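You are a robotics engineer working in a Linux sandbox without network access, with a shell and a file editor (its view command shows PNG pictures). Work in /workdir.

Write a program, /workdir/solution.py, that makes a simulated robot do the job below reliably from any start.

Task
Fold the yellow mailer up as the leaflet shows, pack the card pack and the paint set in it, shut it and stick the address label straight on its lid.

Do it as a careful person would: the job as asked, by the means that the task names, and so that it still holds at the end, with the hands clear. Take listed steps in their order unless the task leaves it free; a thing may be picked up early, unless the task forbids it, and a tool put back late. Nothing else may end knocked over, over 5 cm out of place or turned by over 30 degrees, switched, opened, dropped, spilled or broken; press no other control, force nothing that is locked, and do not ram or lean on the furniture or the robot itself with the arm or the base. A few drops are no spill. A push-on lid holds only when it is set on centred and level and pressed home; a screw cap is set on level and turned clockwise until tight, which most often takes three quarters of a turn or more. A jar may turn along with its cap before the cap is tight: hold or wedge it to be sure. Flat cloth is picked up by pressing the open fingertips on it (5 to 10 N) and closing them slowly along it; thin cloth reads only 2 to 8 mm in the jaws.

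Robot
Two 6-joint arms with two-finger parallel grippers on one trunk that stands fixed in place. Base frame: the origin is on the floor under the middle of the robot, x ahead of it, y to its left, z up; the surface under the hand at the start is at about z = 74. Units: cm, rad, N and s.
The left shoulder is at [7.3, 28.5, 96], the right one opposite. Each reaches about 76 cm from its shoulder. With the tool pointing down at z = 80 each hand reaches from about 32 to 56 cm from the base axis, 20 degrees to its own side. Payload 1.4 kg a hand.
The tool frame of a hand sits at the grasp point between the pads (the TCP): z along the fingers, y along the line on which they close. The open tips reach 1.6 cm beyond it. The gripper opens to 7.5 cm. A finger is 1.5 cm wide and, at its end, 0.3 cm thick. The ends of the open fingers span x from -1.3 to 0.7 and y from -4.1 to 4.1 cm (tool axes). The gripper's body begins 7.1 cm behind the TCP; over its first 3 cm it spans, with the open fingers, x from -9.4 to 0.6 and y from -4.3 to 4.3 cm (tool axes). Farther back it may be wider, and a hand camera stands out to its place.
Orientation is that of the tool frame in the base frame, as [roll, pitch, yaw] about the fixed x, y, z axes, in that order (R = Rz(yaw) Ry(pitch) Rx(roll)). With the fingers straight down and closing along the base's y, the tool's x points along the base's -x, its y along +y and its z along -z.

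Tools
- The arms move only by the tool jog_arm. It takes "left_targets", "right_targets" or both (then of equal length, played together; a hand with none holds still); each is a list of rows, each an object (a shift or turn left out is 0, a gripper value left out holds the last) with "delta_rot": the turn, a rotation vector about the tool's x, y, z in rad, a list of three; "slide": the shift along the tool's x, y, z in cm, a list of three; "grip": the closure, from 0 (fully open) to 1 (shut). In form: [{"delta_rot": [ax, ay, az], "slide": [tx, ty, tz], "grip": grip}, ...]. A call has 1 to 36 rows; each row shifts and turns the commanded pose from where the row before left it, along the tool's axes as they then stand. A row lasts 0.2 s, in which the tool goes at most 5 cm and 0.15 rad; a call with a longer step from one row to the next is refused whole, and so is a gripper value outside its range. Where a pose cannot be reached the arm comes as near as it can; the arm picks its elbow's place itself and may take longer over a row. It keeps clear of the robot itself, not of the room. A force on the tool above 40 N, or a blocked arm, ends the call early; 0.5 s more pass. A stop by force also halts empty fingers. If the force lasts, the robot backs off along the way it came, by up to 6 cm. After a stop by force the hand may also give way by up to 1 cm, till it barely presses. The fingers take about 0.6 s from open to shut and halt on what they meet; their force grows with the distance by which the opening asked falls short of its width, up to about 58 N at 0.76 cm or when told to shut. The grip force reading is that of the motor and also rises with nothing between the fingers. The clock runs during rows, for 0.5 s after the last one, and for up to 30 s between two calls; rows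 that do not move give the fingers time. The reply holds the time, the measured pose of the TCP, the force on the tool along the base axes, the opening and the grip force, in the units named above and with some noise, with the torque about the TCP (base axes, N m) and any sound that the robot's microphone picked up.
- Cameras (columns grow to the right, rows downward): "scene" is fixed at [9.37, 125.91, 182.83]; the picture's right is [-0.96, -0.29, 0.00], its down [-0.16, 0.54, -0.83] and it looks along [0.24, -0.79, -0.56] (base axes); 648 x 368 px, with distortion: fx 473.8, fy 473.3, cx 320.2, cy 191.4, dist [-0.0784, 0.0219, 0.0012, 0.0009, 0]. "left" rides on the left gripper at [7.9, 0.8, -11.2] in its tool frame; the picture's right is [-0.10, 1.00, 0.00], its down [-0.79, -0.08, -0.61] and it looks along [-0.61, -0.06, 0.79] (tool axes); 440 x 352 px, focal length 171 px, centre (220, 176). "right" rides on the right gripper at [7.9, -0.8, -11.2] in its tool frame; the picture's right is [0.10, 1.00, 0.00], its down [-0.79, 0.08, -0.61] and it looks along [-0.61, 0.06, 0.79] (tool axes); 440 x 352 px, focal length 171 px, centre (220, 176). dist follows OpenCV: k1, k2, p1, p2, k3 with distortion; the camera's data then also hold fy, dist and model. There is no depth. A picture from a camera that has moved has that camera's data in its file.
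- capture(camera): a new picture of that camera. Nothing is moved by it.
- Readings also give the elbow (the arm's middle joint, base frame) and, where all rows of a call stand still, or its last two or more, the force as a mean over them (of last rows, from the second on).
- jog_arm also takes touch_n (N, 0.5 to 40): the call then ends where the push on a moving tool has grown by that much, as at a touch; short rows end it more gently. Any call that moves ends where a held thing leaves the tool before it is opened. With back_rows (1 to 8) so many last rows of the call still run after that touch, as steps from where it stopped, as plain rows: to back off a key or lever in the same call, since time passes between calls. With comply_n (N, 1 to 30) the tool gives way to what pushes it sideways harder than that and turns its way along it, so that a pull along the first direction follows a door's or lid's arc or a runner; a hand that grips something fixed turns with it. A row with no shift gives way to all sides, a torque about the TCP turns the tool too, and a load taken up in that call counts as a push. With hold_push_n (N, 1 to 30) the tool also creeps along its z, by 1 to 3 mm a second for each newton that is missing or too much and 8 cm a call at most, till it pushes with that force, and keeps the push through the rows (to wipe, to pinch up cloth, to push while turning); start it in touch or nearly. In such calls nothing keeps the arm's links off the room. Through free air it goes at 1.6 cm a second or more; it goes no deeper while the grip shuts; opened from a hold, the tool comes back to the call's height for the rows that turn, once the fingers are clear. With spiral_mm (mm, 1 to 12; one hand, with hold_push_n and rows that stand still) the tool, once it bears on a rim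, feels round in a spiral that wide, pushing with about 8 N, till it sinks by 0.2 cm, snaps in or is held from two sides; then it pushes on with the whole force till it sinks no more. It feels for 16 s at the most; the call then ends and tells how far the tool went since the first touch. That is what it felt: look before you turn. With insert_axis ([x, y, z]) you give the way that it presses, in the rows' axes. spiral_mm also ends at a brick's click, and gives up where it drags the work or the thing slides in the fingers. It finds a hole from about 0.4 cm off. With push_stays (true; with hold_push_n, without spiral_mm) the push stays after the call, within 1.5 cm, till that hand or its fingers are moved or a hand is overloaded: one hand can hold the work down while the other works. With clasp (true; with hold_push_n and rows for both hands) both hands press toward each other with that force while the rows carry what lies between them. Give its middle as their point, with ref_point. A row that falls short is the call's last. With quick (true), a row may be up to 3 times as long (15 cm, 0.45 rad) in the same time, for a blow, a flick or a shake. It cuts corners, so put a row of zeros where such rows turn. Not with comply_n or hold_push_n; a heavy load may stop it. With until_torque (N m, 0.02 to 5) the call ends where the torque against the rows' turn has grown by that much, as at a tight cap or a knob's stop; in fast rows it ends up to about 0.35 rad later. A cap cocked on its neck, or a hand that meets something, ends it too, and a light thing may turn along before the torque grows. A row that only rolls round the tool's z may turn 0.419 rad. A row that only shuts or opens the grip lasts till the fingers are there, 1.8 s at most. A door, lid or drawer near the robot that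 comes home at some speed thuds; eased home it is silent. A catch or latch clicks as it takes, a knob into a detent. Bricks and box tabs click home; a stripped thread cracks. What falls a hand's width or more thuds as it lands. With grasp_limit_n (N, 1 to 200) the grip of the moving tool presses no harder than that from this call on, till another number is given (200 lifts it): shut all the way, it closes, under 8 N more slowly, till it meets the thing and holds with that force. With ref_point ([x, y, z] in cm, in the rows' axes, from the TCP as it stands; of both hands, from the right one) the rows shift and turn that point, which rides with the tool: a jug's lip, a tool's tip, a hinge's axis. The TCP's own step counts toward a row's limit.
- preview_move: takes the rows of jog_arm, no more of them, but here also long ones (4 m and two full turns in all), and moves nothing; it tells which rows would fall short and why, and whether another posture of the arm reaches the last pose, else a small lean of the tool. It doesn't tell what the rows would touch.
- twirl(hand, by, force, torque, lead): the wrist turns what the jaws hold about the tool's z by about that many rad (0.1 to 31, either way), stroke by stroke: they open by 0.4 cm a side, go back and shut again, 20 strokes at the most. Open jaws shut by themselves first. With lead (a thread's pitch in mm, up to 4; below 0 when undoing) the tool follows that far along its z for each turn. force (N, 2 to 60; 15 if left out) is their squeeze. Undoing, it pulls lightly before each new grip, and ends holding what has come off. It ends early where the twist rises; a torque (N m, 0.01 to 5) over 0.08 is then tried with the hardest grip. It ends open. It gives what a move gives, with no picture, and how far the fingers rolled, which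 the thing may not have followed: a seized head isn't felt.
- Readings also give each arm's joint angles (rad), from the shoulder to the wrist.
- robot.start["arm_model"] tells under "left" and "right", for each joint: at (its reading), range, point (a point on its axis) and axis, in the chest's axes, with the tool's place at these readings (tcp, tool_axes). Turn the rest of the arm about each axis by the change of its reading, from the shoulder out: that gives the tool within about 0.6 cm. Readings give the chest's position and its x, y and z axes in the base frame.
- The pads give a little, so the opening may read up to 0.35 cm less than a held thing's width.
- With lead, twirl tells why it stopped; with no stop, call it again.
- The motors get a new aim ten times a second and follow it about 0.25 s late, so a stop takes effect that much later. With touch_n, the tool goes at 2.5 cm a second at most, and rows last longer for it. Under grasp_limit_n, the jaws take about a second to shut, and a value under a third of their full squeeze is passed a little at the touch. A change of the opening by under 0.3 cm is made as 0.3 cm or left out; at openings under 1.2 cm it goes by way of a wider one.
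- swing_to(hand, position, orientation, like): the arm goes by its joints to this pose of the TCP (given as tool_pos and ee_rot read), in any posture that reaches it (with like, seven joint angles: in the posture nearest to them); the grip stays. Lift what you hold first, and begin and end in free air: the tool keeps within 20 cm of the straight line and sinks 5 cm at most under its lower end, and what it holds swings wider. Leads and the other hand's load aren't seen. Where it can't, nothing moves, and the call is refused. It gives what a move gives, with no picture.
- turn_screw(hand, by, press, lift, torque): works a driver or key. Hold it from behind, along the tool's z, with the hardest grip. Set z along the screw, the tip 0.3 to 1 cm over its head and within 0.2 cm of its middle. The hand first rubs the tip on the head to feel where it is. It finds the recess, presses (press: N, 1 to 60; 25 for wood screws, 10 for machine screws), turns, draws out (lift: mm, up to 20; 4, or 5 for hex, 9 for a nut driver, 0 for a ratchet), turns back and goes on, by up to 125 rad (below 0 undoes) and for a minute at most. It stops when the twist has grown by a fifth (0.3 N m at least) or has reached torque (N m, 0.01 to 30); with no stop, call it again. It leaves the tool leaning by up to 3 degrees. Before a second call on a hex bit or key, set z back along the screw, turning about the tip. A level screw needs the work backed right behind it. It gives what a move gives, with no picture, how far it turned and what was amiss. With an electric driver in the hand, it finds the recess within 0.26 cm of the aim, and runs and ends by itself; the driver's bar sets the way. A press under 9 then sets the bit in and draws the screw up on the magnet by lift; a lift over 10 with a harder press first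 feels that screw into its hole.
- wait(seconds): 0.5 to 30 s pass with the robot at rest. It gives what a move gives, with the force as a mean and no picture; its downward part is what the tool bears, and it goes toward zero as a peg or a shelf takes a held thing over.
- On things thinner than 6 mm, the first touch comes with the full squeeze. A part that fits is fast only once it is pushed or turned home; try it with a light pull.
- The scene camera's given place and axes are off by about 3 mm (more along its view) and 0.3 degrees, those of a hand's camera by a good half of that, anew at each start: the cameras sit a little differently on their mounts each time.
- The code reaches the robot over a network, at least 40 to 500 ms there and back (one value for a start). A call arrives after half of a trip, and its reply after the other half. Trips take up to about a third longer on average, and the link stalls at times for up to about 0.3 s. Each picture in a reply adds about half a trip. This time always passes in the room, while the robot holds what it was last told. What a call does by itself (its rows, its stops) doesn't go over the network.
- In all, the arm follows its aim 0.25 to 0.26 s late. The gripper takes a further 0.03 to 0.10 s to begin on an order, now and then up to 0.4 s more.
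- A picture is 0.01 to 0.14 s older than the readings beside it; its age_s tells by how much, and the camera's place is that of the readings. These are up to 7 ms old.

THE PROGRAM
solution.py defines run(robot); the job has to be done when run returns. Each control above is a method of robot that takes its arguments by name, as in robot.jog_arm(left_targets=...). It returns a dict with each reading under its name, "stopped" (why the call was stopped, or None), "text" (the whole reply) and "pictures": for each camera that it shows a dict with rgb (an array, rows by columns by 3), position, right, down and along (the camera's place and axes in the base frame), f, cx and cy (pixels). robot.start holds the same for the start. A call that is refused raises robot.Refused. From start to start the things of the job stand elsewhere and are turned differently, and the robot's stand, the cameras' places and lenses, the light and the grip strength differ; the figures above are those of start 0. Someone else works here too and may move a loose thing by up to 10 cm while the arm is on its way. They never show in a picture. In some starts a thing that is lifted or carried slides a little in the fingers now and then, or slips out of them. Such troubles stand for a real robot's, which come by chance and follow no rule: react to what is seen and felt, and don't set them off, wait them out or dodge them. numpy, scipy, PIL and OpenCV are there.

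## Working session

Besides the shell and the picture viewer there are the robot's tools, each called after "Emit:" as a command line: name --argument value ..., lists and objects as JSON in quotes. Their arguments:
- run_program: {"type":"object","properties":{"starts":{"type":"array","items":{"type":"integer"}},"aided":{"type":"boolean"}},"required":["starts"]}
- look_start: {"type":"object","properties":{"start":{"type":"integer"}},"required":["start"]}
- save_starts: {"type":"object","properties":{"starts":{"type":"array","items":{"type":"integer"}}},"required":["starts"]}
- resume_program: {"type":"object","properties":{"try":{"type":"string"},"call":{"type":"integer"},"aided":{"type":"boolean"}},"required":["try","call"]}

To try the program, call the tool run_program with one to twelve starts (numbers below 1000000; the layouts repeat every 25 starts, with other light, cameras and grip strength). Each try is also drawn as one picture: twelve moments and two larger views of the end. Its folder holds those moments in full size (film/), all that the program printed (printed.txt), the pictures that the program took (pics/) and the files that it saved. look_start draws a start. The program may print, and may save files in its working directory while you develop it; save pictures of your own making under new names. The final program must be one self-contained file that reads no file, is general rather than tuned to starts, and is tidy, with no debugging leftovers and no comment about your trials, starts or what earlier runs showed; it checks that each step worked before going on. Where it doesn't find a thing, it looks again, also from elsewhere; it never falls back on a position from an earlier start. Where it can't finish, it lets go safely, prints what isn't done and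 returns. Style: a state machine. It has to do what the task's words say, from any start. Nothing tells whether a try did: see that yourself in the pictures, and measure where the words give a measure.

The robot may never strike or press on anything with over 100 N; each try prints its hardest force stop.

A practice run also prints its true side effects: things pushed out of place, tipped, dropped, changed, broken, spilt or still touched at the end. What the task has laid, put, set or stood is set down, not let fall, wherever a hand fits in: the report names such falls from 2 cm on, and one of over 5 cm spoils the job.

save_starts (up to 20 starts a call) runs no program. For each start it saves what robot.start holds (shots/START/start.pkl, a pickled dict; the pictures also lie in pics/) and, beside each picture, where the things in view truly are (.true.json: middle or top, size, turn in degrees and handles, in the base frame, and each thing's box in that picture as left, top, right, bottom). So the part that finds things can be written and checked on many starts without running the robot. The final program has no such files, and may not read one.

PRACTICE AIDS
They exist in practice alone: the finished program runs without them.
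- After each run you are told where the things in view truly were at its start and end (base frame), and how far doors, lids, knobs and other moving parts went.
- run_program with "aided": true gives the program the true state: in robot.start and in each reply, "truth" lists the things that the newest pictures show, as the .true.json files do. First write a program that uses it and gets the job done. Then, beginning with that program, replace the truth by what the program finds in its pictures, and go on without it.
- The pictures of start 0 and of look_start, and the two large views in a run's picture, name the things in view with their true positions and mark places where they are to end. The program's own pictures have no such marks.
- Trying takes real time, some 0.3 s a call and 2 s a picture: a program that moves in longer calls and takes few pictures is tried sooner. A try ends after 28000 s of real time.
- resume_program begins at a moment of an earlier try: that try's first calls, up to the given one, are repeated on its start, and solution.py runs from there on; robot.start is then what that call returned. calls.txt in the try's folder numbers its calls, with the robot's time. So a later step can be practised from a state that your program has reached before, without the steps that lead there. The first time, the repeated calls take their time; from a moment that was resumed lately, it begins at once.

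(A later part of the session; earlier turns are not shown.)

```bash
cd /workdir; cat src/b_arm.py
```

```text
# ---------------------------------------------------------------- moving

class Trouble(Exception):
    """A step could not be done as planned; the job looks again and retries."""


class NoRoom(Trouble):
    """The arms cannot do a step with the mailer where it is."""


# A true tool pose, the jaws' opening, and the force and moment to exert there.
Target = namedtuple('Target', 'pose opening push', defaults=(None, np.zeros(6)))
OUT_OF_REACH = 'a pose was out of reach'
USUAL_ERRORS = np.r_[np.zeros(18), 0, 0.001, -0.0005, 0.009, 0.013, 0.006]


def pressing(M, opening, force, side=0.0):
    """Target that exerts a force with the fingertips, `side` cm off the middle."""
    lever = M[:3, :3] @ vec(0, side, TIP) / 100
    return Target(M, opening, np.r_[force, np.cross(lever, force)])


class Hand:
    """One arm: its readings, its calibration and what it was last told."""

    def __init__(self, side, reply):
        self.side, self.name = side, 'left' if side > 0 else 'right'
        self.errors = USUAL_ERRORS.copy()
        self.parking = pose(aim(vec(0.15, -0.25 * side, -1), vec(-1, 0.8 * side, 0)), (31, 30 * side, 95))
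        self.busy = None
        self.casts = []
        self.cargo = np.zeros((0, 4))
        self.update(reply)
        self.rebase()
        self.mount = inv(self.read) @ camera_of(reply['pictures'][self.name])

    def update(self, reply):
        R = Rotation.from_euler('xyz', reply[self.name + '_ee_rot']).as_matrix()
        self.read = pose(R, reply[self.name + '_tool_pos'])
        self.q = inverse(self.side, self.read)[0]
        self.opening = reply[self.name + '_opening']

    def rebase(self):
        """Take the measured pose as the commanded one, as the robot does after a stop."""
        self.commanded, self.commanded_q, self.wanted_q = self.read, self.q, self.q
        self.lead, self.trim, self.checks = np.zeros(6), np.zeros(6), 0
        self.target = Target(self.pose, self.opening)

    def check(self):
        """In free air the readings show what is commanded, which a stop leaves a little uncertain."""
        shown = chain(self.side, self.q + self.lead)[0]
        self.checks = 1 + self.checks * np.all(np.less(distance(self.commanded, shown), (1, 0.04)))
        self.commanded = blend(self.commanded, shown, max(1 / self.checks, 0.15))
        self.commanded_q = inverse(self.side, self.commanded)[0]

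    @property
    def load(self):
        """Joint torques beyond friction."""
        lag = self.commanded_q - self.q
        return (lag - np.clip(lag, -FRICTION, FRICTION)) * STIFFNESS

    @property
    def pose(self):
        return true_pose(self.side, self.q, self.errors, self.load)

    def tip(self, side=0):
        return apply(self.pose, (0, side * self.opening / 2, TIP))

    def joints_for(self, M):
        """The joint readings at which the tool truly has this pose."""
        read = M
        for _ in range(3):
            q, _ = inverse(self.side, read)
            read = chain(self.side, q)[0] @ inv(true_pose(self.side, q, self.errors)) @ M
        return inverse(self.side, read)[0]

    def room(self, M):
        """How far poses are from the arm's limits, in a measure like centimetres."""
        q, slack = inverse(self.side, M)
        q = q - self.errors[:6]
        return np.minimum(20 * np.minimum(q - LIMITS[:, 0], LIMITS[:, 1] - q).min(-1), 2 * slack) - 1.2

    def balls(self, M=None):
        return arm_balls(self.side, self.target.pose if M is None else M, self.target.opening)

    def command(self, target):
        """Pose to command for a target: ahead of it by the friction and the load."""
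        q = self.joints_for(target.pose)
        self.lead = np.clip(self.lead + 3 * (q - self.wanted_q), -FRICTION, FRICTION)
        self.wanted_q, self.target = q, target
        load = torques(self.side, q, target.push[:3], target.pose[:3, 3], target.push[3:])
        q = q + self.lead + self.trim + load * (1 / STIFFNESS + self.errors[18:24])
        self.commanded_q = np.clip(q, LIMITS[:, 0] + 0.01, LIMITS[:, 1] - 0.01)
        return chain(self.side, self.commanded_q)[0]

    def line(self, targets, speed, spin):
        """Targets at even steps along straight lines."""
        steps, last = [], self.target
        for goal in targets:
            goal = goal if isinstance(goal, Target) else Target(goal)
            if goal.opening is None:
                goal = goal._replace(opening=last.opening)
            shift, angle = distance(last.pose, goal.pose)
            count = int(np.ceil(max(shift / speed, angle / spin, abs(goal.opening - last.opening) / 1.5,
                                    np.abs(goal.push - last.push).max() / (3.5 if goal.push[2] < last.push[2] else 6), 0.5)))
            for t in np.arange(1, count + 1) / count:
                steps.append(Target(blend(last.pose, goal.pose, t), last.opening * (1 - t) + goal.opening * t,
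                                    last.push * (1 - t) + goal.push * t))
            last = goal
        return steps


def block(M, size):
    """An obstacle: a box that stands on the pose M."""
    return inv(M @ pose(None, (0, 0, size[2] / 2))), vec(*size) / 2


def outside(obstacle, points):
    """Distance of points from an obstacle."""
    into, half = obstacle
    beyond = np.abs(apply(into, points)) - half
    return np.linalg.norm(np.maximum(beyond, 0), axis=-1) + np.minimum(beyond.max(-1), 0)


FIXTURES = {'table': block(flat_pose(60, 0, 0, TABLE - 10), (120, 240, 10)),
            'trunk': block(flat_pose(0, 0, 0, 60), (34.5, 87, 26.5)),
            'leaflet': block(flat_pose(78, 0, 0), (22, 200, 30)),
            'unseen': block(flat_pose(45, 0, 0), (60, 240, 9))}


class Arms:
    """Both arms, with a map of what they must keep clear of."""

    def __init__(self, robot):
        self.robot = robot
        self.hands = {side: Hand(side, robot.start) for side in (1, -1)}
        self.obstacles = dict(FIXTURES)
        self.mailer = Mailer(np.eye(4))
        self.clicks = 0
        self.random = np.random.default_rng(0)

    def other(self, hand):
        return self.hands[-hand.side]

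    def expect(self, condition, complaint):
        if not condition:
            raise Trouble(complaint)

    def take(self, reply, moving):
        """Note a reply. A stop cancels what both arms were told; a hand that only held something down presses anew."""
        for hand in self.hands.values():
            hand.update(reply)
        self.clicks += str(reply.get('heard')).count('click')
        if reply['stopped'] or 'pose is now the measured' in reply['text']:
            resting = {hand: hand.target for hand in self.hands.values() if hand not in moving}
            for hand in self.hands.values():
                hand.rebase()
            for hand, target in resting.items():
                hand.target = hand.target._replace(opening=target.opening)
                if target.push.any():
                    self.play({hand: hand.line([target], 2, 0.1)})
        return reply

    def wait(self, seconds):
        self.take(self.robot.wait(seconds=seconds), [hand for hand in self.hands.values() if hand.target.push[2] < -20])

    def play(self, paths, **options):
        """Run targets, one a row. Gives what went wrong, if anything; a push may aim beyond the arm's reach."""
        rows, short = {hand: [] for hand in paths}, False
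        pressed = any(target.push.any() for hand, path in paths.items() for target in [hand.target, *path])
        for i in range(max(map(len, paths.values()))):
            goals = {hand: hand.command(path[min(i, len(path) - 1)]) for hand, path in paths.items()}
            gaps = np.array([distance(hand.commanded, M) for hand, M in goals.items()])
            count = int(np.ceil(max((gaps / (4.8, 0.145)).max(), 0.5)))
            for hand, M in goals.items():
                begin = hand.commanded
                for t in np.arange(1, count + 1) / count:
                    step = inv(hand.commanded) @ blend(begin, M, t)
                    hand.commanded = hand.commanded @ step
                    rows[hand].append({'slide': step[:3, 3].tolist(), 'delta_rot': rotvec(step[:3, :3]).tolist(),
                                       'grip': float(np.clip(1 - hand.target.opening / OPEN, 0, 1))})
                hand.commanded = M
        for i in range(0, max(map(len, rows.values())), 36):
            batch = {hand.name + '_targets': mine[i:i + 36] for hand, mine in rows.items()}
            reply = self.take(self.robot.jog_arm(**batch, **options), paths)
            if reply['stopped']:
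                return reply['stopped']
            short = short or 'short by' in reply['text']
        if short:
            for hand in paths:
                hand.checks = 0
                if not pressed:
                    hand.rebase()
        return OUT_OF_REACH if short and not pressed else None

    def move(self, hand, *targets, speed=2.0, spin=0.1, loose=False, **options):
        """Straight lines through targets. A stop is trouble, but a `loose` hand may lose its hold or fall short."""
        steps = hand.line(targets, speed, spin)
        for _ in range(4):
            stop = self.play({hand: steps}, **options)
            if not stop or loose and stop == OUT_OF_REACH:
                return
            if 'left the tool' not in stop or hand.name in stop and not loose:
                break
            nearest = np.argmin([distance(hand.pose, step.pose) @ vec(1, 15) for step in steps])
            steps = hand.line(steps[min(nearest + 1, len(steps) - 1):], speed, spin)
        raise Trouble(stop)

    def jaws(self, hand, opening, **options):
        """Work the fingers and leave the arm as it is told."""
        rows = [{'grip': float(1 - opening / OPEN)}] * 2
        self.take(self.robot.jog_arm(**{hand.name + '_targets': rows}, **options), [hand])
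        hand.target = hand.target._replace(opening=opening)

    def settle(self, hand, tolerance=0.12):
        """In free air, take out what is left between the tool and its target."""
        for _ in range(3):
            shift, angle = distance(hand.pose, hand.target.pose)
            if shift < tolerance and angle < 0.012:
                return
            miss = hand.wanted_q - hand.q
            lead = np.where(np.abs(miss) > 0.0015, np.sign(miss) * FRICTION, hand.lead)
            hand.trim = np.clip(hand.trim + 0.8 * miss * (lead * hand.lead > 0), -0.02, 0.02)
            hand.lead = lead
            self.move(hand, hand.target)

    # -- clearance and routes

    def clearance(self, hand, poses, opening, frames, touching=(), partner=None):
        """For each pose, the least gap of an arm from itself, the room, the mailer's panels and the other arm.

        The fingers may meet whatever `touching` names; the table stands for flat panels, too."""
        balls = arm_balls(hand.side, poses, opening)
        centres = np.concatenate([balls, apply(poses, hand.cargo[:, :3])], 1)
        radii = np.r_[RADII, hand.cargo[:, 3]]
        gaps = panel_gaps(frames, centres) - radii
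        met = np.array([name in touching for name in NAMES]) | ('table' in touching) & (frames[..., 2, 2] > 0.995)
        gaps[..., :FINGERS] += 99 * met[..., None]
        gaps = [gaps.min((1, 2)), own_gap(balls)]
        for name, obstacle in self.obstacles.items():
            gaps.append((outside(obstacle, centres) - radii)[:, FINGERS * (name in touching):].min(1))
        if partner is not None:
            apart = cdist(centres.reshape(-1, 3), partner.reshape(-1, 3)) - np.resize(RADII, partner.size // 3)
            gaps.append((apart.min(1).reshape(len(poses), -1) - radii).min(1) - 1)
        return np.min(gaps, axis=0)

    def route(self, hand, goal, opening):
        """A path of poses to the goal that is straight in the joints between a few waypoints."""
        begin, side = hand.target.pose, hand.side
        gaps = partial(self.clearance, hand, opening=max(opening, hand.target.opening),
                       frames=self.mailer.frames, partner=self.other(hand).balls())
        ends = np.array([begin, goal])
        tight = gaps(ends)

        def leg(a, b):
            count = int(np.ceil(max(np.abs((b - a) * (50, 50, 40, 32, 28, 22)).sum() / 4.5, 1)))
            poses = chain(side, np.linspace(a, b, count + 1)[1:])[0]
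            need = (tight - 0.3 + 0.15 * cdist(poses[:, :3, 3], ends[:, :3, 3])).min(1)
            return list(poses) if np.all(gaps(poses) >= np.minimum(need, 2.0)) else None

        draw, rest, joints = self.random.uniform, vec(0.1, 0.1, 1.4, 1.2, 1.57, 0), inverse(side, ends)[0]
        low, high = np.minimum(LIMITS[:, 0] + 0.12, joints.min(0)), np.maximum(LIMITS[:, 1] - 0.12, joints.max(0))
        for attempt in range(500):
            lifts = np.maximum(draw(-0.3, 1, 3), 0) * min(attempt / (1 + len(hand.cargo)), 15)
            stops = [inverse(side, shifted(M, lift * Z))[0] for M, lift in zip(ends, lifts)]
            middle = stops[0] + (stops[1] - stops[0]) * draw(0.2, 0.8)
            if attempt % 3 == 1:
                stops.insert(1, inverse(side, shifted(chain(side, middle)[0], (draw(-16, 2), draw(-6, 6), lifts[2])))[0])
            elif attempt % 3 == 2 and attempt > 12 * (1 + len(hand.cargo)):
                stops.insert(1, middle + (rest - middle) * draw(0, 1.2, 6))
            stops = [joints[0], *np.clip(stops, low, high), joints[1]]
            path = []
            for a, b in zip(stops, stops[1:]):
                poses = leg(a, b)
                if poses is None:
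                    break
                path += poses
            else:
                return path
        raise NoRoom('no free way for the %s hand' % hand.name)

    def travel(self, hand, goal, opening=None):
        """Go through free air to a pose."""
        opening = hand.target.opening if opening is None else opening
        path, kept = self.route(hand, goal, opening), [hand.target.pose]
        for M, after in zip(path, path[1:]):
            shift, angle = distance(kept[-1], after)
            if shift > 4.3 or angle > 0.125:
                kept.append(M)
        hand.trim = np.zeros(6)
        self.move(hand, *kept[1:3], *(Target(M, opening) for M in kept[3:] + [goal]), speed=4.5, spin=0.135)
        if not len(hand.cargo):
            hand.check()

    def park(self, hand):
        """If the other hand is in the way and holds nothing down, that one goes first."""
        other = self.other(hand)
        if distance(hand.target.pose, hand.parking)[0] > 1:
            try:
                self.travel(hand, hand.parking, 0)
            except NoRoom:
                self.expect(not other.busy, 'the %s hand is hemmed in' % hand.name)
                self.travel(other, other.parking, 0)
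                self.travel(hand, hand.parking, 0)

    def leeway(self, hand, poses, opening, mailer):
        """How far poses are from the arm's limits and from all that is not between or under the fingers."""
        touching = [*NAMES, *self.obstacles.keys() - {'trunk'}]
        return np.minimum(hand.room(poses), self.clearance(hand, poses, opening, mailer.frames, touching, self.other(hand).balls()))

    def withdraw(self, hand, M):
        """Draw the fingers back along themselves, and upward where the arm cannot go that far."""
        backs, merits = (7, 5, 3.2, 1.5), (0.3, 0.2, 0.1, -0.9)
        ways = np.array([(back_off(M, min(by, 3)), shifted(back_off(M, by), (7 - by) * Z)) for by in backs])
        rooms = self.leeway(hand, ways.reshape(-1, 4, 4), hand.target.opening, self.mailer).reshape(-1, 2).min(1)
        self.move(hand, *ways[np.argmax(np.minimum(rooms, 0) + merits)], loose=True)
```

```bash
cd /workdir; cat src/c_watch.py
```

```text
# ---------------------------------------------------------------- keeping the map

Shot = namedtuple('Shot', 'hand q picture')
GOODS = ('card pack', 'paint set')
BOARD, FEEDER, LID_TOP = vec(13, 21, 1.1), vec(12, 14.4, 7.5), 6.3
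FINGERTIP = 1.5    # the hand's model leaves this much out, so low things are mapped that much higher
WORK_AREA = (GRID[..., 0] > 18) & (GRID[..., 0] < 68)


class Looker(Arms):
    """Calibrates the arms and keeps track of the mailer, the goods and the label."""

    def __init__(self, robot):
        super().__init__(robot)
        self.things = {}          # poses of the goods and the label while they lie about
        self.aboard = {}          # their poses in the mailer's frame once they are in it or on it
        self.carried = {}         # for a hand: what it carries, the tool's pose in that thing's frame, and where from
        self.bent = set()         # flaps that have been worked on
        self.locked = set()       # flaps that the tabs hold
        self.astray = set()       # things that are no longer where the map has them
        self.seen, self.doubts = self.mailer, np.zeros(len(NAMES))
        self.views, self.table_edge = [], 0

    def shoot(self, hand):
        """A picture from a hand's camera, less the colour cast that shows on the grey gripper; burnt-out white stays white."""
        picture = dict(self.robot.capture(camera=hand.name)['pictures'][hand.name])
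        grey = picture['rgb'][275:350, 175:265].mean((0, 1)) + 1
        hand.casts.append(grey / grey[1])
        unburnt = ramp(picture['rgb'].min(-1, keepdims=True).astype(float), 250, 200)
        picture['rgb'] = np.clip(picture['rgb'] / np.median(hand.casts, 0) ** unburnt + 0.5, 0, 255).astype(np.uint8)
        return Shot(hand, inverse(hand.side, camera_of(picture) @ inv(hand.mount))[0], picture)

    @staticmethod
    def view(shot):
        hand = shot.hand
        load, doubt = (hand.load, (0.012, 0.35)) if hand.target.push.any() else (0, (0.004, 0.1))
        return View(shot.picture, camera_pose(hand.side, shot.q, hand.errors, hand.mount, load), doubt)

    def scene_view(self):
        picture = self.robot.capture(camera='scene')['pictures']['scene']
        return View(picture, camera_of(picture), (0.01, 1.0))

    def viewpoints(self, hand, points, height, xs, ys):
        """Free tool poses over a stretch of the table, and the share of some points that the camera sees from each."""
        draw = self.random.uniform
        poses = np.array([tip_at(aim(vec(draw(-0.1, 1), draw(-0.9, 0.4) * hand.side, -1), turn(Z, draw(-100, 100)) @ -X),
                                 (draw(*xs), draw(*sorted(ys)), TABLE + height + draw(0, 4))) for _ in range(500)])
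        poses = poses[hand.room(poses) > 2]
        self.expect(len(poses), 'nowhere to look from')
        partner = self.other(hand).balls()
        poses = poses[self.clearance(hand, poses, 0, self.mailer.frames, partner=partner) > 3.5]
        self.expect(len(poses), 'nowhere to look from')
        right, down, ahead = np.moveaxis(apply(np.linalg.inv(poses @ hand.mount), points), -1, 0)
        shown = (np.abs(right) < 1.15 * ahead) & (np.abs(down) < 0.9 * ahead) & ((down < 0) | (np.abs(right) > 0.7 * ahead))
        for row, eye in zip(shown, (poses @ hand.mount)[:, :3, 3]):
            rays = np.linspace(points, eye, 10)[1:].reshape(-1, 3)
            row &= in_sight(self.mailer, eye, points) & np.all((cdist(rays, partner) > RADII + 0.5).all(1).reshape(9, -1), 0)
        return poses, shown.mean(1)

    # -- calibrating on the flat mailer

    def tour(self, hand, count, height, shots):
        """Add pictures of the mailer from postures unlike those of the pictures so far."""
        corners = apply(self.mailer.frames, CORNERS[:, :4]).reshape(-1, 3)
        poses, shares = self.viewpoints(hand, corners, height, (30, 52), (-6 * hand.side, 20 * hand.side))
        poses, weights = poses[shares >= min(0.5, np.median(shares))], vec(1.5, 1.5, 1.5, 1, 1, 0.7)
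        for _ in range(count):
            used = [shot.q * weights for shot in shots if shot.hand is hand]
            self.travel(hand, poses[cdist(inverse(hand.side, poses)[0] * weights, used).min(1).argmax()], 0)
            shots.append(self.shoot(hand))
        self.park(hand)

    def fit_arms(self, shots, passes):
        """Calibrate both arms. Gives the share of the pictures that agree with the result."""
        for rough in passes:
            sightings = [sighting(shot.hand.side, shot.q, shot.hand.mount, self.view(shot), self.mailer, rough) for shot in shots]
            sightings = [s for s in sightings if s]
            self.expect(len(sightings) > 0.6 * len(shots), 'the mailer does not lie where it did')
            place, errors, misfits = fit_errors(sightings, self.mailer.place, {side: hand.errors for side, hand in self.hands.items()})
            self.mailer = self.seen = Mailer(place)
            for side, hand in self.hands.items():
                hand.errors = errors[side]
                hand.target = hand.target._replace(pose=true_pose(side, hand.wanted_q, hand.errors))
        self.views = [self.view(shot) for shot in shots]
        return np.sum(misfits < 3) / len(shots)

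    # -- the mailer

    def spreads(self):
        """How far each flap may be from where it is expected; one that is locked or was never bent stays so."""
        def spread(name, doubt):
            if name in self.locked:
                return 1
            if kind(name) in ('base', 'rim'):
                return 0.1
            if {'lid': 'tuck' if self.locked else 'back'}.get(name, name) not in self.bent:
                return 1
            return max(8 if abs(self.mailer.angles[name] - self.seen.angles[name]) > 3 else 5, min(doubt, 20))

        return np.array([spread(*pair) for pair in zip(NAMES, self.doubts)])

    def glance(self, hand):
        """A view from a hand that takes no notice of the goods or the label."""
        view = self.view(self.shoot(hand))
        poses = [*self.things.items(), *((name, self.mailer.place @ M) for name, M in self.aboard.items()),
                 *((name, hand.pose @ inv(grip)) for hand, (name, grip, _) in self.carried.items())]
        shapes = [apply(M, solid(SIZES[name] + vec(0.8, 0.8, 0.3))) for name, M in poses
                  if name != 'label' or M[2, 3] < TABLE + LID_TOP + 0.5]
        view.ignore(np.reshape(shapes, (-1, 8, 3)))
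        return view

    def interpret(self, guess, former, spreads):
        """Update the mailer from the last pictures, seeking round about if it does not fit them."""
        mailer, doubts = track(self.views, guess, former, spreads)
        fit = agreement(self.views, mailer)
        if fit < 0.15:
            spots = guess.place[:2, 3] + list(product((-7, 0, 7), repeat=2))
            moved = search(self.views, guess, spots, yaw_of(guess.place) + vec(-30, -15, 0, 15, 30))
            again = track(self.views, moved, former, spreads)
            if agreement(self.views, again[0]) > max(fit + 0.1, 0.1):
                (mailer, doubts), fit = again, 0.1
        self.expect(fit > -0.22, 'the mailer does not look as it should')
        self.mailer, self.seen, self.doubts = mailer, mailer, doubts

    def look(self, thorough=False):
        """Update the map from both hands' cameras; if `thorough`, look again while a flap's angle is in doubt."""
        beliefs = self.mailer, self.seen, self.spreads()
        self.views = [self.glance(hand) for hand in self.hands.values()]
        self.interpret(*beliefs)
        for name, M in self.things.items():
            share = presence(self.views, name, self.mailer, M)
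            if share is not None and share < 0.12:
                self.astray.add(name)
        for _ in range(2 * thorough):
            if self.doubts.max() < 9:
                return
            name = NAMES[self.doubts.argmax()]
            index = NAMES.index(name)
            points = np.vstack([apply(self.mailer.but({name: state.angles[name]}).frames[index], MARK[OWNER == index][::5])
                                for state in (self.mailer, *beliefs[:2])])
            self.views.append(self.peek(points, [hand for hand in self.hands.values() if not hand.busy], 9))
            self.interpret(*beliefs)

    def peek(self, points, hands, height):
        """Go with one of some hands to where its camera sees most of some points."""
        (x, y, _), options = points.mean(0), []
        for hand in hands:
            with suppress(Trouble):
                poses, shares = self.viewpoints(hand, points, height, (min(x, 48) - 9, x + 12), (y - 16, y + 16))
                far = np.linalg.norm((poses @ hand.mount)[:, :3, 3] - points.mean(0), axis=1)
                merits = shares - np.abs(far - 20) / 60 - 0.3 * poses[:, 2, 2] - np.linalg.norm(poses[:, :3, 3] - hand.pose[:3, 3], axis=1) / 200
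                options.append((merits.max(), hand, poses[merits.argmax()]))
        self.expect(options, 'nowhere to look from')
        _, hand, M = max(options, key=lambda option: option[0])
        self.travel(hand, M, 0)
        return self.glance(hand)

    # -- the goods and the label

    def levels(self, name, point):
        """Heights of what a thing might lie on at a point, the likeliest first."""
        if np.all(np.abs(apply(inv(self.mailer.place), point)[:2]) < (9.3, 5.9)):
            return [TABLE + (LID_TOP if name == 'label' else CARD)]
        if name == 'label':
            return [TABLE + FEEDER[2]]
        on_board = 'board' in self.obstacles and outside(self.obstacles['board'], vec(*point[:2], TABLE + 0.5)) < 0
        return [TABLE + BOARD[2]] + [TABLE] * (not on_board)

    def notice(self, name, expected=None):
        """A thing's pose in the last pictures, and whether that is certain. Half a view confirms an expected pose."""
        z = self.levels(name, vec(0, 0, 0) if expected is None else expected[:3, 3])[0]
        share, M = spot(self.views, name, self.mailer, z, WORK_AREA, expected)
        if share < 0.25:
            return None, False
        levels = self.levels(name, M[:3, 3])
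        near = np.linalg.norm(GRID[..., :2] - M[:2, 3], axis=-1) < 8
        found = [(share, M) if level == z else spot(self.views, name, self.mailer, level, near, M) for level in levels]
        share, M = found[np.argmax([share - 0.06 * rank for rank, (share, _) in enumerate(found)])]
        if M is None:
            return None, False
        if abs(wrap(yaw_of(M) - (-90 if expected is None else yaw_of(expected)))) > 90:
            M = M @ pose(turn(Z, 180))
        return M, share > 0.62 or share > 0.4 and expected is not None and np.all(np.less(distance(M, expected), (1.5, 0.15)))

    def seek(self, name, expected=None):
        """Find a thing and put it on the map, looking from other viewpoints if need be."""
        hint = expected
        for attempt in range(10):
            M, certain = self.notice(name, expected)
            if certain:
                return self.note(name, M)
            hint = M if hint is None else hint
            guess = (hint, M, hint, None, M)[attempt % 5]
            if guess is None:
                guess = flat_pose(*self.random.uniform((28, -45), (52, 45)), 0)
            hand = self.hands[1 if guess[1, 3] > 0 else -1]
            self.park(self.other(hand))
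            points = apply(guess, solid(vec(14, 14, 0))[::2])
            self.views = self.views[-1:] + [self.peek(np.r_[points, apply(guess, solid(SIZES[name])[1::2])], [hand], 13)]
        raise Trouble('the %s is not to be seen' % name)

    def confirm(self, name):
        """See that a thing lies where the map has it, and find it if it does not."""
        share = presence(self.views, name, self.mailer, self.things[name])
        if share is None or share < 0.55:
            self.seek(name, self.things[name])

    def note(self, name, M):
        """Put a thing on the map, with the feeder or the board that it lies on."""
        self.things[name] = M
        self.astray.discard(name)
        if name != 'label':
            self.obstacles[name] = block(M, SIZES[name])
        elif M[2, 3] > TABLE + FEEDER[2] - 0.1:
            self.obstacles['feeder'] = block(M @ pose(None, (0, 2.6, -FEEDER[2])), FEEDER + (0.8, 0.8, 0.3))
        if all(item in self.things for item in GOODS):
            first, second = (self.things[item][:3, 3] for item in GOODS)
            x, y, z = second - first
            if abs(np.hypot(x, y) - 10) < 1.5 and abs(z) < 0.5 or 'board' not in self.obstacles:
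                middle = flat_pose(*(first + second)[:2] / 2, np.degrees(np.arctan2(-x, y)), TABLE - 3)
                self.obstacles['board'] = block(middle, BOARD + (3 + FINGERTIP) * Z)

    def survey(self):
        """Map the table's free stretch, the feeder, the goods and the board that they lie on."""
        views = self.views
        for name in SIZES:
            self.views = views
            self.seek(name, self.things.get(name))
        self.table_edge, far = free_table(views)
        self.obstacles['leaflet'] = block(flat_pose(far + 11, 0, 0), (22, 200, 30))
        self.obstacles.pop('unseen', None)
```

```bash
cd /workdir; cat src/e_pack.py src/f_label.py; cat dev/hj.py | head -120
```

```text
# ---------------------------------------------------------------- packing and shutting

BERTHS = {'card pack': 3.0, 'paint set': -3.5}
SHOVE = 2.0    # how far the box slides away while its tuck flap is creased


class Packer(Folder):
    """Lays the goods in the box and shuts its lid."""

    def berth(self, name):
        return self.mailer.place @ pose(turn(Z, 90), (BERTHS[name], 0.9, CARD))

    def plan_pack(self, name):
        """A grip across an item. The hand has to slant to fit in front of the upright lid.

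        Near the robot it picks with less slant and the item pivots as it lands; far off it leans outward."""
        ways, width = [], SIZES[name][1]

        def across(slant, lean):
            R = turn(X, lean) @ aim(vec(sind(slant), 0, -cosd(slant)), -X)
            return tip_at(R, (-0.2, 0, 0.25 + 0.7 * sind(slant) + 2.2 * abs(sind(lean))))

        for slant, lean, end in product((34, 29, 39, 20, 10, 2, -6), (0, 6, -6, 12, -12), (0, 180)):
            grip, hold = pose(turn(Z, end)) @ across(slant, lean), across(max(slant, 29), lean)
            here, there = self.things[name] @ grip, self.berth(name) @ hold
            keys = [(shifted(back_off(here, 4), 2 * Z), OPEN), (here, OPEN), (shifted(there, 9 * Z), width), (there, width)]
            ways += [Way(hand, [key + (self.mailer,) for key in keys], (grip, hold), abs(slant - 34) / 20 + abs(lean) / 9)
                     for hand in self.hands.values()]
        return self.choose(ways, ['table', 'board', *GOODS], 'take the ' + name)

    def approach(self, name, way):
        """Bring a hand to a thing and find that thing again from there."""
        self.arrive(way)
        M, certain = self.notice(name, self.things[name])
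        self.expect(certain and distance(M, self.things[name])[0] < 2, 'the %s is not where it was' % name)
        self.note(name, M)

    def take_up(self, name, hand, grip, balls):
        """Note that a hand carries a thing; `balls` cover it in its own frame."""
        self.carried[hand] = name, grip, self.things.pop(name) @ grip
        self.obstacles.pop(name, None)
        hand.cargo = np.c_[apply(inv(grip), balls), np.full(len(balls), 2)]

    def hand_over(self, hand, M=None):
        """Note that a hand carries nothing any more, and what it had lies below it."""
        name, grip, _ = self.carried.pop(hand)
        hand.cargo, M = np.zeros((0, 4)), hand.pose @ inv(grip) if M is None else M
        self.things[name] = flat_pose(*M[:2, 3], yaw_of(M), self.levels(name, M[:3, 3])[0])

    def pick(self, name, way):
        hand, (grip, _), width = way.hand, way.settings, SIZES[name][1]
        self.approach(name, way)
        M = self.things[name] @ grip
        self.move(hand, shifted(M, 2.5 * Z))
        self.settle(hand)
        self.move(hand, M, speed=0.8)
        self.jaws(hand, 0, grasp_limit_n=30)
        self.clench(hand)
        self.expect(abs(hand.opening - width) < 0.6, 'the %s is not between the fingers' % name)
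        self.take_up(name, hand, grip, list(product((-3, 0, 3), (-width / 4, width / 4), [0.9])))
        self.move(hand, shifted(M, 3.5 * Z))

    def set_down(self, hand, M, hold):
        self.move(hand, shifted(M, 2.5 * Z), speed=1.2)
        self.settle(hand, 0.2)
        self.move(hand, shifted(M, -0.2 * Z), pressing(M, 0, -4 * Z), speed=0.7)
        width = hand.opening
        self.hand_over(hand, M @ inv(hold))
        self.jaws(hand, width + 0.9)
        self.move(hand, Target(M, width + 0.9), back_off(M, 2.5), shifted(back_off(M, 7), 4 * Z))

    def stow(self, name, hand, hold):
        """Set the item in the jaws down in its berth; `hold` is the tool's pose in the item's frame."""
        ahead = self.mailer.place[:3, 1]
        self.travel(hand, shifted(self.berth(name) @ hold, 9 * Z - 4 * ahead))
        self.look()
        M = self.berth(name) @ hold
        above = shifted(M, 8 * Z - 0.8 * ahead)
        (self.move if distance(above, hand.pose)[0] < 5 else self.travel)(hand, above)
        self.set_down(hand, M, hold)

    def plan_tuck(self):
        """Nothing holds the box, so the jaws must close nearly in line with the flap."""
        stories = [[{'lid': -6, 'tuck': angle}] for angle in (94, 86, 78)]
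        return self.plan_pinch('tuck', self.hands.values(), (0, 2.5, -2.5), stories, slants=(0, 15, -15), bends=(10, 18))

    def crease_tuck(self, way):
        """Lead the tuck flap forward, then open the jaws and take it on with the upper fingertip."""
        hand = way.hand
        self.pinch('tuck', way)
        self.lead(hand, way.settings[-1], press=5)
        M, flap, begin = hand.target.pose, self.mailer.flap('tuck'), self.mailer.angles['tuck']
        spot, upper = apply(inv(flap) @ M, TIP * Z) - CARD / 2 * Z, -np.sign(M[:3, 1] @ flap[:3, 2])
        hand.busy = None

        def at(angle, share, force):
            state = self.mailer.but({'tuck': angle})
            touch = apply(state.flap('tuck'), spot)
            R = turn(self.mailer.place[:3, 0], -25 * share) @ M[:3, :3]
            opening = 1 + 2.6 * share
            push = force * unit(apply(state.flap('lid'), (spot[0], 0, 0)) - touch)
            return pressing(tip_at(R, touch, upper * opening / 2), opening, push, upper * opening / 2)

        self.move(hand, *(at(begin + (125 - begin) * t, t, 7) for t in np.linspace(0, 1, 9)), loose=True)
        self.move(hand, at(95, 1, 4), at(65, 1, 0), at(50, 1, 0), back_off(at(50, 1, 0).pose, 5), loose=True)
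        self.mailer = self.mailer.but({'lid': 2, 'tuck': 56, 'place': self.mailer.place @ pose(None, SHOVE * Y)})

    def corner(self, facing, lid, tuck, pitch, slack):
        """Jaws round the lid's edge: one fingertip on the tuck flap, the other `slack` cm off the lid."""
        mailer = self.mailer.but({'lid': lid, 'tuck': tuck})
        R = mailer.place[:3, :3] @ turn(X, pitch) @ aim(-Z, facing * X)
        touch, crease = apply(mailer.flap('tuck'), (0, 3.8, -CARD / 2)), mailer.flap('tuck')[:3, 3]
        across, normal = -facing * R[:, 1], -mailer.flap('lid')[:3, 2]
        opening = max(across @ (crease - touch), normal @ (crease - touch) / (normal @ across)) + CARD / 2 + slack
        return tip_at(R, touch, facing * opening / 2), opening, mailer

    def over_lid(self, facing, lid, force):
        """Open jaws, the hinder fingertip pressing on the lid."""
        R = self.mailer.place[:3, :3] @ aim(-Z, facing * X)
        touch = apply(self.mailer.flap('lid', lid), (0, 7.4, -CARD / 2))
        return pressing(tip_at(R, touch, -facing * 3), 6, -force * Z, -facing * 3)

    def shut_path(self, stance, step):
        """How the lid is brought down until the tuck flap is behind the front wall, unless it is there."""
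        (facing, pitch), lid, tuck = stance, self.mailer.angles['lid'], self.mailer.angles['tuck']
        if lid > 66:
            M = self.over_lid(facing, lid - 8, 0).pose
            return [(shifted(M, 4 * Z), 6, self.mailer), (M, 6, self.mailer)]
        stages = np.array([(lid, tuck - 15, pitch, 2.2), (lid + 2, max(tuck, 90), pitch, 1.8),
                           (max(lid + 2, 10), 122, pitch - 6, 1.2), (max(lid + 2, 26), 138, pitch - 10, 0.2),
                           (max(lid + 2, 50), 138, 32, 0), (72, 136, 50, 0)])
        keys = [self.corner(facing, *(a * (1 - t) + b * t)) for a, b in zip(stages, stages[1:]) for t in np.arange(0, 1, step)]
        return [(back_off(keys[0][0], 3), keys[0][1], self.mailer)] + keys + [self.corner(facing, *stages[-1])]

    def plan_shut(self):
        ways = [Way(hand, self.shut_path(stance, 1), stance, stance[1] / 20)
                for hand in self.hands.values() for stance in product((1, -1), (15, 22, 29, 36))]
        return self.choose(ways, ['lid', 'tuck', 'front'], 'shut the lid')

    def shut(self, way):
        """Bring the lid down with the tuck flap held in, let the flap spring out in the box and press the lid home."""
        hand, press = way.hand, partial(self.over_lid, way.settings[0])
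        self.arrive(way)
        self.follow(hand, self.shut_path(way.settings, 0.25))
        self.move(hand, press(76, 4), speed=0.5, spin=0.06, loose=True)
        self.move(hand, press(82, 5), press(90, 8), press(90, 15), speed=0.7)
        self.wait(1)
        self.move(hand, press(90, 0), shifted(press(90, 0).pose, 8 * Z))
        self.mailer = self.mailer.but({'lid': 90, 'tuck': 90})


# ---------------------------------------------------------------- the label

STRIP = SIZES['label'][1] / 3


def sloping(deg):
    return vec(0, cosd(deg), -sind(deg))


class Labeller(Packer):
    """Peels the label off its feeder and sticks it on the lid."""

    label_way = None

    def label_spot(self):
        return self.mailer.place @ pose(None, (0, 0, LID_TOP))

    def on_label(self, stance, laid):
        """Tool pose in the frame of a label that is held by its near end and `laid` (0 to 1) from its far end on."""
        pitch, slant, facing = stance
        hang = pitch + 7
        bend = 1.5 * STRIP * Y - STRIP * (sloping(hang * (1 - laid) ** 2) + sloping(hang * (1 - laid ** 2)))
        R = aim(sloping(pitch), facing * X) @ turn(Y, slant)
        return tip_at(R, bend - (1.8 * cosd(pitch) + 0.5 * abs(sind(slant))) * sloping(pitch) + 0.3 * R[:, 0])

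    def plan_peel(self):
        """A pinch on the label's free end, as flat as the arm can make it both at the feeder and at the box."""
        ways = []
        for hand, stance in product(self.hands.values(), product((38, 46, 54, 62), (0, 20, -20, 35, -35), (1, -1))):
            here, spot = self.things['label'] @ self.on_label(stance, 1), self.label_spot()
            keys = [(back_off(here, 5), 6.5), (here, 6.5), (shifted(here, 9 * Z), 0),
                    (shifted(spot @ self.on_label(stance, 0), 3 * Z), 0), (spot @ self.on_label(stance, 1), 2.5),
                    (spot @ shifted(self.on_label(stance, 1), (0, -4, 0.3)), 2.5)]
            ways.append(Way(hand, [key + (self.mailer,) for key in keys], stance, stance[0] / 40 + abs(stance[1]) / 40))
        return self.choose(ways, ['feeder', 'lid', 'tuck', 'front'], 'take the label')

    def peel(self, way):
        """Lift the label's free end with the lower finger, pinch it and roll it up off the feeder."""
        hand, stance = way.hand, way.settings
        self.approach('label', way)
        label = self.things['label']
        M = label @ self.on_label(stance, 1)
        self.move(hand, back_off(M, 2))
        self.settle(hand)
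        under = 2 * (3.6 + apply(inv(label) @ M, TIP * Z)[1]) / sind(stance[0])
        self.move(hand, M, Target(shifted(M, -0.6 * Z), under), shifted(M, 0.4 * Z), Target(M, 0.8), speed=0.5)
        self.jaws(hand, 0, grasp_limit_n=30)
        self.clench(hand)
        self.move(hand, *(label @ self.on_label(stance, t) for t in (0.8, 0.6, 0.3, 0)), speed=0.6)
        self.move(hand, shifted(hand.target.pose, 4 * Z))
        self.take_up('label', hand, self.on_label(stance, 0), [(-2, 3.4, 1), (2, 3.4, 1)])
        self.label_way = way

    def lay(self):
        """Touch the label's far end on the lid and roll the rest down.

        The lower finger sticks to the glue, so the other hand pins the label while that finger is drawn out."""
        hand, stance = self.label_way.hand, self.label_way.settings
        helper = self.other(hand)
        self.park(helper)
        self.travel(hand, shifted(self.label_spot() @ self.on_label(stance, 0), 3 * Z))
        self.look()
        path = [self.label_spot() @ self.on_label(stance, t) for t in np.linspace(0, 1, 5)]
        self.move(hand, shifted(path[0], Z))
        self.settle(hand)
        self.move(hand, *path, speed=0.4)
        self.hand_over(hand, self.label_spot())
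        with suppress(Trouble):
            (above, *_), (M, *_) = self.plan_pin(helper).keys
            self.travel(helper, above, 0)
            self.move(helper, shifted(M, 0.7 * Z), speed=1.5)
            self.hold(helper, M)
        M, back = shifted(path[-1], 0.3 * Z), -4 * self.mailer.place[:3, 1]
        self.move(hand, Target(M, 2.2), speed=0.5, loose=True)
        self.move(hand, shifted(M, back), shifted(M, back + 4 * Z), speed=0.6, loose=True)
        self.lift_off(helper)

    def plan_pin(self, hand):
        """Shut fingers on the label's far half, clear of the hand at its near end."""
        ways = []
        for x, y, inward, ahead, roll in product((0, 2), (3, 1), (0.2, 0.5, 0.8), (-0.3, 0, 0.3), range(-90, 91, 30)):
            R = aim(vec(inward * hand.side, ahead, -1), turn(Z, roll) @ -Y)
            M = self.label_spot() @ tip_at(R, (-x * hand.side, y, 0.1))
            keys = [(shifted(M, 5 * Z), 0, self.mailer), (M, 0, self.mailer)]
            ways.append(Way(hand, keys, R, np.hypot(ahead, inward - 0.3) + 0.1 * (x - y + 3)))
        return self.choose(ways, ['lid', 'tuck', 'front', 'back'], 'pin the label', self.other(hand).balls())

    def plan_rub(self):
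        ways = []
        for hand, ahead, inward, facing in product(self.hands.values(), (0, 0.2), (0, 0.2, 0.4), (1, -1)):
            R = aim(vec(0, ahead, -1), -Y) if facing > 0 else aim(vec(inward * hand.side, ahead, -1), hand.side * X)
            keys = [(self.label_spot() @ tip_at(R, (0, y, z)), 4.4, self.mailer) for y, z in ((3, 4), (3, 0), (-3, 0))]
            ways.append(Way(hand, keys, R, ahead + inward + (facing < 0)))
        return self.choose(ways, ['lid', 'tuck', 'front', 'back'], 'press the label on')

    def rub(self, way):
        """Press the label on all over with the fingertips."""
        hand = way.hand
        self.arrive(way)
        for opening, y in product((0.8, 4.4), (3.4, 1.1, -1.1, -3.4)):
            M = self.label_spot() @ tip_at(way.settings, (0, y, 0))
            self.move(hand, Target(shifted(M, 1.2 * Z), opening), M, *[pressing(M, opening, -10 * Z)] * 3, M,
                      shifted(M, 1.2 * Z), speed=1.2)
        self.move(hand, shifted(M, 7 * Z))

import time
TRUE_NAME={'card pack':'card pack','paint set':'paint set','label':'address label'}
def true_thing(T,n): t=T[TRUE_NAME[n]]; return flat_pose(*t['centre'][:2],t['yaw'],t['centre'][2]-SIZES[n][2]/2)
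def pl(M): return '%.1f %.1f %.0f'%(M[0,3],M[1,3],yaw_of(M))
def dpl(A,B): D=inv(A)@B; return '%.2f %.2f %.1f°'%(D[0,3],D[1,3],yaw_of(D))
CAP=1400; ORACLE=False; RESUME={}; STOP_AT=None
_look=Looker.interpret; _track=track; _fit=Looker.fit_arms; _notice=Looker.notice; _survey=Looker.survey
def _tr(views,mailer,former,spreads):
    cams=[v.camera for v in views]; r=_track(views,mailer,former,spreads); TRACKS.append((cams,mailer.place,dict(mailer.angles),spreads,(agreement(views,r[0]),r[1],dict(former.angles)))); return r
TRACKS=[]
def _lk(self,*beliefs):
    sp=self.robot; TRACKS.clear(); n0=sp.n-len(self.views)-(len(self.views)-2); t0=time.process_time()
    try: _look(self,*beliefs)
    except Trouble:
        if not ORACLE: raise
    finally:
        if TRACKS:
            fresh=[n for n,k in sp.stamp.items() if k>n0]; sp.fresh={n:sp.truth[n] for n in fresh}
            T=sp.mailer(); T=T.but({'place':self.G@T.place}); m=self.mailer; cams,P0,A0,spreads,r=TRACKS[0]; known=[TN[n[14:]] for n in fresh if n[14:] in TN]
            pickle.dump(dict(pics=[v.picture for v in self.views],cams=cams,dark=[v.dark>0 for v in self.views],clear=[v.clear>0 for v in self.views],prior=(P0,A0),spreads=spreads,true=(T.place,T.angles),known=known,tilt=sp.truth['yellow mailer']['tilt'],got=(m.place,m.angles),former=r[2],things=self.things,doubts=[v.doubt for v in self.views]),open('look_%04d.pkl'%sp.n,'wb'))
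            bad=' '.join('%s %.0f>%.0f(%.0f)'%(short(n),A0[n],m.angles[n],T.angles[n]) for n in known if abs(m.angles[n]-T.angles[n])>6 and n not in self.locked)+''.join(' ?%s%.0f'%(short(n),d) for n,d in zip(NAMES,self.doubts) if d>=9)
            print(' LOOK #%d %.0fs cpu%.1f fit %s off %s | %s | ERR %s'%(sp.n,sp.time,time.process_time()-t0,' '.join('%.2f'%t[-1][0] for t in TRACKS),dpl(T.place,m.place),show_angles({n:T.angles[n] for n in NAMES if n in known and n not in self.locked}),bad),'TILT %d'%sp.truth['yellow mailer']['tilt'] if sp.truth['yellow mailer']['tilt']>1 else '')
    if ORACLE: self.mailer=self.seen=Mailer(T.place,{**A0,**{n:T.angles[n] for n in known}}); self.doubts*=0
def _ft(self,shots,passes):
    sp=self.robot; t0=time.process_time()
    pickle.dump(dict(shots=[(s.hand.side,s.q,s.hand.mount,s.picture) for s in shots],errors={s:h.errors for s,h in self.hands.items()},place=self.mailer.place,true=sp.mailer().place,truth=sp.truth),open('cal_%04d.pkl'%sp.n,'wb'))
    r=_fit(self,shots,passes); T=sp.mailer().place; self.G=self.mailer.place@inv(T)
    print(' FIT #%d %.0fs cpu%.0f share %.2f true %s gauge %s'%(sp.n,sp.time,time.process_time()-t0,r,pl(T),dpl(T,self.mailer.place))); return r
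def _nt(self,name,expected=None):
    M,ok=_notice(self,name,expected); sp=self.robot
    if TRUE_NAME[name] in sp.truth:
        T=self.G@true_thing(sp.truth,name)
        pickle.dump(dict(pics=[v.picture for v in self.views[-3:]],cams=[v.camera for v in self.views[-3:]],name=name,true=T,mailer=(self.mailer.place,self.mailer.angles),expected=expected),open('thing_%04d_%s.pkl'%(sp.n,name[0]),'wb'))
        print(' NOTICE #%d'%sp.n,name,ok,'true',pl(T),'z%.1f'%T[2,3],'off',None if M is None else dpl(T,M)+' dz%.1f'%(M[2,3]-T[2,3]),'in box frame',dpl(self.G@sp.mailer().place,T))
    return M,ok
def _sv(self): _survey(self); print(' SURVEY edge',self.table_edge,'far',inv(self.obstacles['leaflet'][0])[0,3]-11)
if not OFFLINE: Looker.interpret=_lk; Looker.fit_arms=_ft; Looker.notice=_nt; Looker.survey=_sv; track=_tr
class Stop(Exception): pass
def _wrap(name,st):
    (action,*args),nxt,back=st
    def act(job,*a):
        if name==STOP_AT or not OFFLINE and job.robot.time>CAP: raise Stop
        if name not in getattr(job,'passed',()) or name.startswith('make'): checkpoint(job,name)
        action(job,*a); flush_efforts(); job.passed=getattr(job,'passed',set())|{name}
    return (act,*args),nxt,back
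STATES={n:_wrap(n,s) for n,s in STATES.items()}
_effort=Rehearsal.effort; EFFORTS=[]
def _ef(self,phase):
    IMAGINING.append(1); P=self.mailer.place
    try: e=_effort(self,phase)
    finally: IMAGINING.pop()
    EFFORTS.append('%.0f %.0f %.0f: %s'%(P[0,3],P[1,3],yaw_of(P),'%.1f'%e if e<999 else 'x%d'%(len(phase)-e//1000))); return e
Rehearsal.effort=_ef
_pm=Job.place_mailer; _slide=Folder.slide_path
def flush_efforts():
    if EFFORTS and not QUIET: print(' EFFORTS',' | '.join(EFFORTS))
    EFFORTS.clear()
def _sp(self,goal):
    flush_efforts(); r=_slide(self,goal)
    if not QUIET: print(' SLIDE',pl(self.mailer.place),'>',pl(goal),len(r))
    return r
Folder.slide_path=_sp
def prepare(job): pass
def run(robot):
    if START in RESUME and robot.start.get('time',1)>0: job,state=restore(robot,*RESUME[START])
    else: job,state=Job(Spy(robot)),next(iter(STATES)); job.G=np.eye(4)
    prepare(job)
    try: undone=work(job,state)
    except Stop: undone='stopped'
    except Exception:
        import traceback; undone='CRASH'; print(traceback.format_exc())
    print('END',undone,'t=%.0f'%job.robot.time); builtins.print('END',undone)

_choose=Folder.choose
QUIET=False; IMAGINING=[]
_imagine=Folder.imagine
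def _im(self,*a):
    IMAGINING.append(1)
    try: return _imagine(self,*a)
    finally: IMAGINING.pop()
Folder.imagine=_im
def eases(self,w,touching,partner):
    P=np.array([k[0] for k in w.keys]); o=self.other(w.hand); p=o.balls(None if o.busy else o.parking) if partner is None else partner
    return np.minimum(w.hand.room(P),self.clearance(w.hand,P,np.array([k[1] for k in w.keys]),np.array([k[2].frames for k in w.keys]),touching,p)),p
def _ch(self,ways,touching,what,partner=None):
    if QUIET or IMAGINING: return _choose(self,ways,touching,what,partner)
    try: w=_choose(self,ways,touching,what,partner)
    except Trouble:
        w=max(ways,key=lambda w:eases(self,w,touching,partner)[0].min()); e,p=eases(self,w,touching,partner); j=int(np.argmin(e)); print('  best',e.round(1),w.hand.name,desc(w.settings),why(self,w.hand,*w.keys[j],touching,p)); raise
    e,p=eases(self,w,touching,partner); j=int(np.argmin(e))
    print(' >',what,w.hand.name,desc(w.settings),'cost %.1f'%w.cost,'k%d'%j,why(self,w.hand,*w.keys[j],touching,p)); return w
def why(self,hand,M,o,m,touching,partner):
    q,mg=inverse(hand.side,M); q=q-hand.errors[:6]; r=np.minimum(q-LIMITS[:,0],LIMITS[:,1]-q); out=[(20*(r.min()-.06),'j%d'%(r.argmin()+1)),(2*mg-1.2,'reach')]
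    C=arm_balls(hand.side,M,o); F=FINGERS
    for n,ob in self.obstacles.items():
        g=outside(ob,C)-RADII
        if n in touching: g[:F]=99
        out.append((g.min(),'%s/%s'%(n,ball(g.argmin()))))
    g=panel_gaps(m.frames,C)-RADII; g[np.array([n in touching for n in NAMES])|('table' in touching)&(m.frames[:,2,2]>.995),:F]=99; a,b=np.unravel_index(g.argmin(),g.shape); out.append((g.min(),'%s/%s'%(short(NAMES[a]),ball(b))))
    out.append((own_gap(C),'own'))
    if partner is not None: out.append(((cdist(C,partner.reshape(-1,3))-RADII[:,None]-np.resize(RADII,partner.size//3)).min()-1,'other'))
    return ' '.join('%s:%.1f'%(n,v) for v,n in sorted(out)[:2])
def ball(i):
    F=2*len(FINGER)
    return 'finger%d'%(i%len(FINGER)) if i<F else 'body' if i<F+10 else 'cam' if i<F+14 else 'link%d'%(i-F-14)
def desc(s):
    if isinstance(s,np.ndarray) and s.shape==(4,4) and abs(s[2,2])>.5: return 'xy %.1f %.1f yaw %.0f tilt %.0f'%(s[0,3],s[1,3],yaw_of(s),np.degrees(np.arccos(abs(s[2,2]))))
    if isinstance(s,np.ndarray) and s.shape==(4,4): return 'at %.1f %.1f slant %.0f f%d'%(s[0,3],s[1,3],np.degrees(np.arctan2(-s[0,2],-s[1,2])),np.sign(np.cross(Z,s[:3,2])@s[:3,0]))
    if isinstance(s,np.ndarray) and s.shape==(3,3): return 'yaw %.0f tilt %.0f'%(yaw_of(s),np.degrees(np.arccos(abs(s[2,2]))))
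    if isinstance(s,np.ndarray) and s.shape==(3,): return '%.1f/%.1f'%tuple(s[:2])
    if isinstance(s,float): return '%.3g'%s
    if isinstance(s,dict): return ' '.join('%s=%.0f'%(short(n),v) for n,v in s.items() if n!='place')
    if isinstance(s,(tuple,list)): return '('+', '.join(desc(x) for x in s)+')'
    return str(s)
Folder.choose=_ch
_route=Arms.route
def _rt(self,hand,goal,opening):
    try: return _route(self,hand,goal,opening)
    except Trouble:
```

```bash
sleep 240; cat /tmp/dall.out; ps aux | grep dry.py | head -3
```

```text
agent    17515  0.0  0.0   7696  3200 ?        S    01:47   0:00 timeout 570 python3 dry.py 0 2 4 6 8 10 12 14 16 18 20 22 24
agent    17516  0.0  0.0   7696  3296 ?        S    01:47   0:00 timeout 570 python3 dry.py 1 3 5 7 9 11 13 15 17 19 21 23
```

```bash
sleep 45; cat /tmp/dall.out; ps aux | grep dry.py | head -3
```

```text
agent    17515  0.0  0.0   7696  3200 ?        S    01:47   0:00 timeout 570 python3 dry.py 0 2 4 6 8 10 12 14 16 18 20 22 24
agent    17516  0.0  0.0   7696  3296 ?        S    01:47   0:00 timeout 570 python3 dry.py 1 3 5 7 9 11 13 15 17 19 21 23
```

```bash
cd /workdir/dev; cat d1.txt | tail -5 | cut -c1-200; echo; cat d2.txt | tail -3 | cut -c1-200; sleep 30; cat /tmp/dall.out
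```

```text
  drags ['36.0 -12.0 -90 Li'] | undone None cpu 24 sim 761
start 20 43.2 -6.2 -119 [24.0, 76.0]
  drags ['41.0 -7.0 -75 fr', '39.0 -7.0 -90 fr Ri Li Rbe Lbe'] | undone None cpu 32 sim 788
start 22 45.4 -14.4 -66 [35.0, 82.0]
  drags ['41.0 -9.0 -80 fr'] | undone None cpu 16 sim 783

  drags ['39.0 6.0 -100 fr'] | undone None cpu 19 sim 787
start 19 33.5 1.6 -88 [19.0, 62.0]
  drags ['40.0 1.0 -90 Ri', '39.0 0.0 -90 fr Ri Li Rbe Lbe'] | undone None cpu 36 sim 772
0    [39 -11 -75 fr, 39 -6 -85*] |  cpu 22 sim 798
2    [38 -8 -75 fr] |  cpu 19 sim 769
4    [39 0 -80*, 39 3 -100*] |  cpu 35 sim 836
6    [37 -8 -85 fr] |  cpu 22 sim 785
8    [41 3 -90*] |  cpu 23 sim 822
10    [40 -12 -75 fr, 39 -8 -90*] |  cpu 31 sim 781
12    [43 -1 -35 fr, 39 3 -115 fr, 39 5 -90*] |  cpu 28 sim 865
14    [39 -10 -85 fr] |  cpu 21 sim 786
16    [39 -14 -85 fr, 39 -7 -90*] |  cpu 25 sim 812
18    [36 -12 -90 Li] |  cpu 24 sim 761
20    [41 -7 -75 fr, 39 -7 -90*] |  cpu 32 sim 788
22    [41 -9 -80 fr] |  cpu 16 sim 783
24    [39 4 -90*] |  cpu 31 sim 781
1    [39 0 -90*] |  cpu 32 sim 761
3    [37 -5 -110 Rbe, 41 0 -90*, 39 0 -100*] |  cpu 37 sim 820
5    [39 -12 -80 fr] |  cpu 22 sim 775
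7    [39 -8 -100*] |  cpu 29 sim 771
9    [41 0 -90*] |  cpu 22 sim 799
11    [38 -7 -80 fr] |  cpu 23 sim 803
13    [36 -11 -80 fr, 39 -4 -90*] |  cpu 35 sim 809
15    [35 0 -90*, 41 0 -90*] |  cpu 33 sim 795
17    [39 6 -100 fr] |  cpu 19 sim 787
19    [40 1 -90 Ri, 39 0 -90*] |  cpu 36 sim 772
21    [37 7 -90 fr] |  cpu 31 sim 788
23    [35 -7 -75 Rbe, 39 -11 -75 Ri Rbe] |  cpu 17 sim 765
```

```bash
cd /workdir; cp -r src dev/src_bak9; dev/mk; wc -l solution.py
```

```text
2793 solution.py
```

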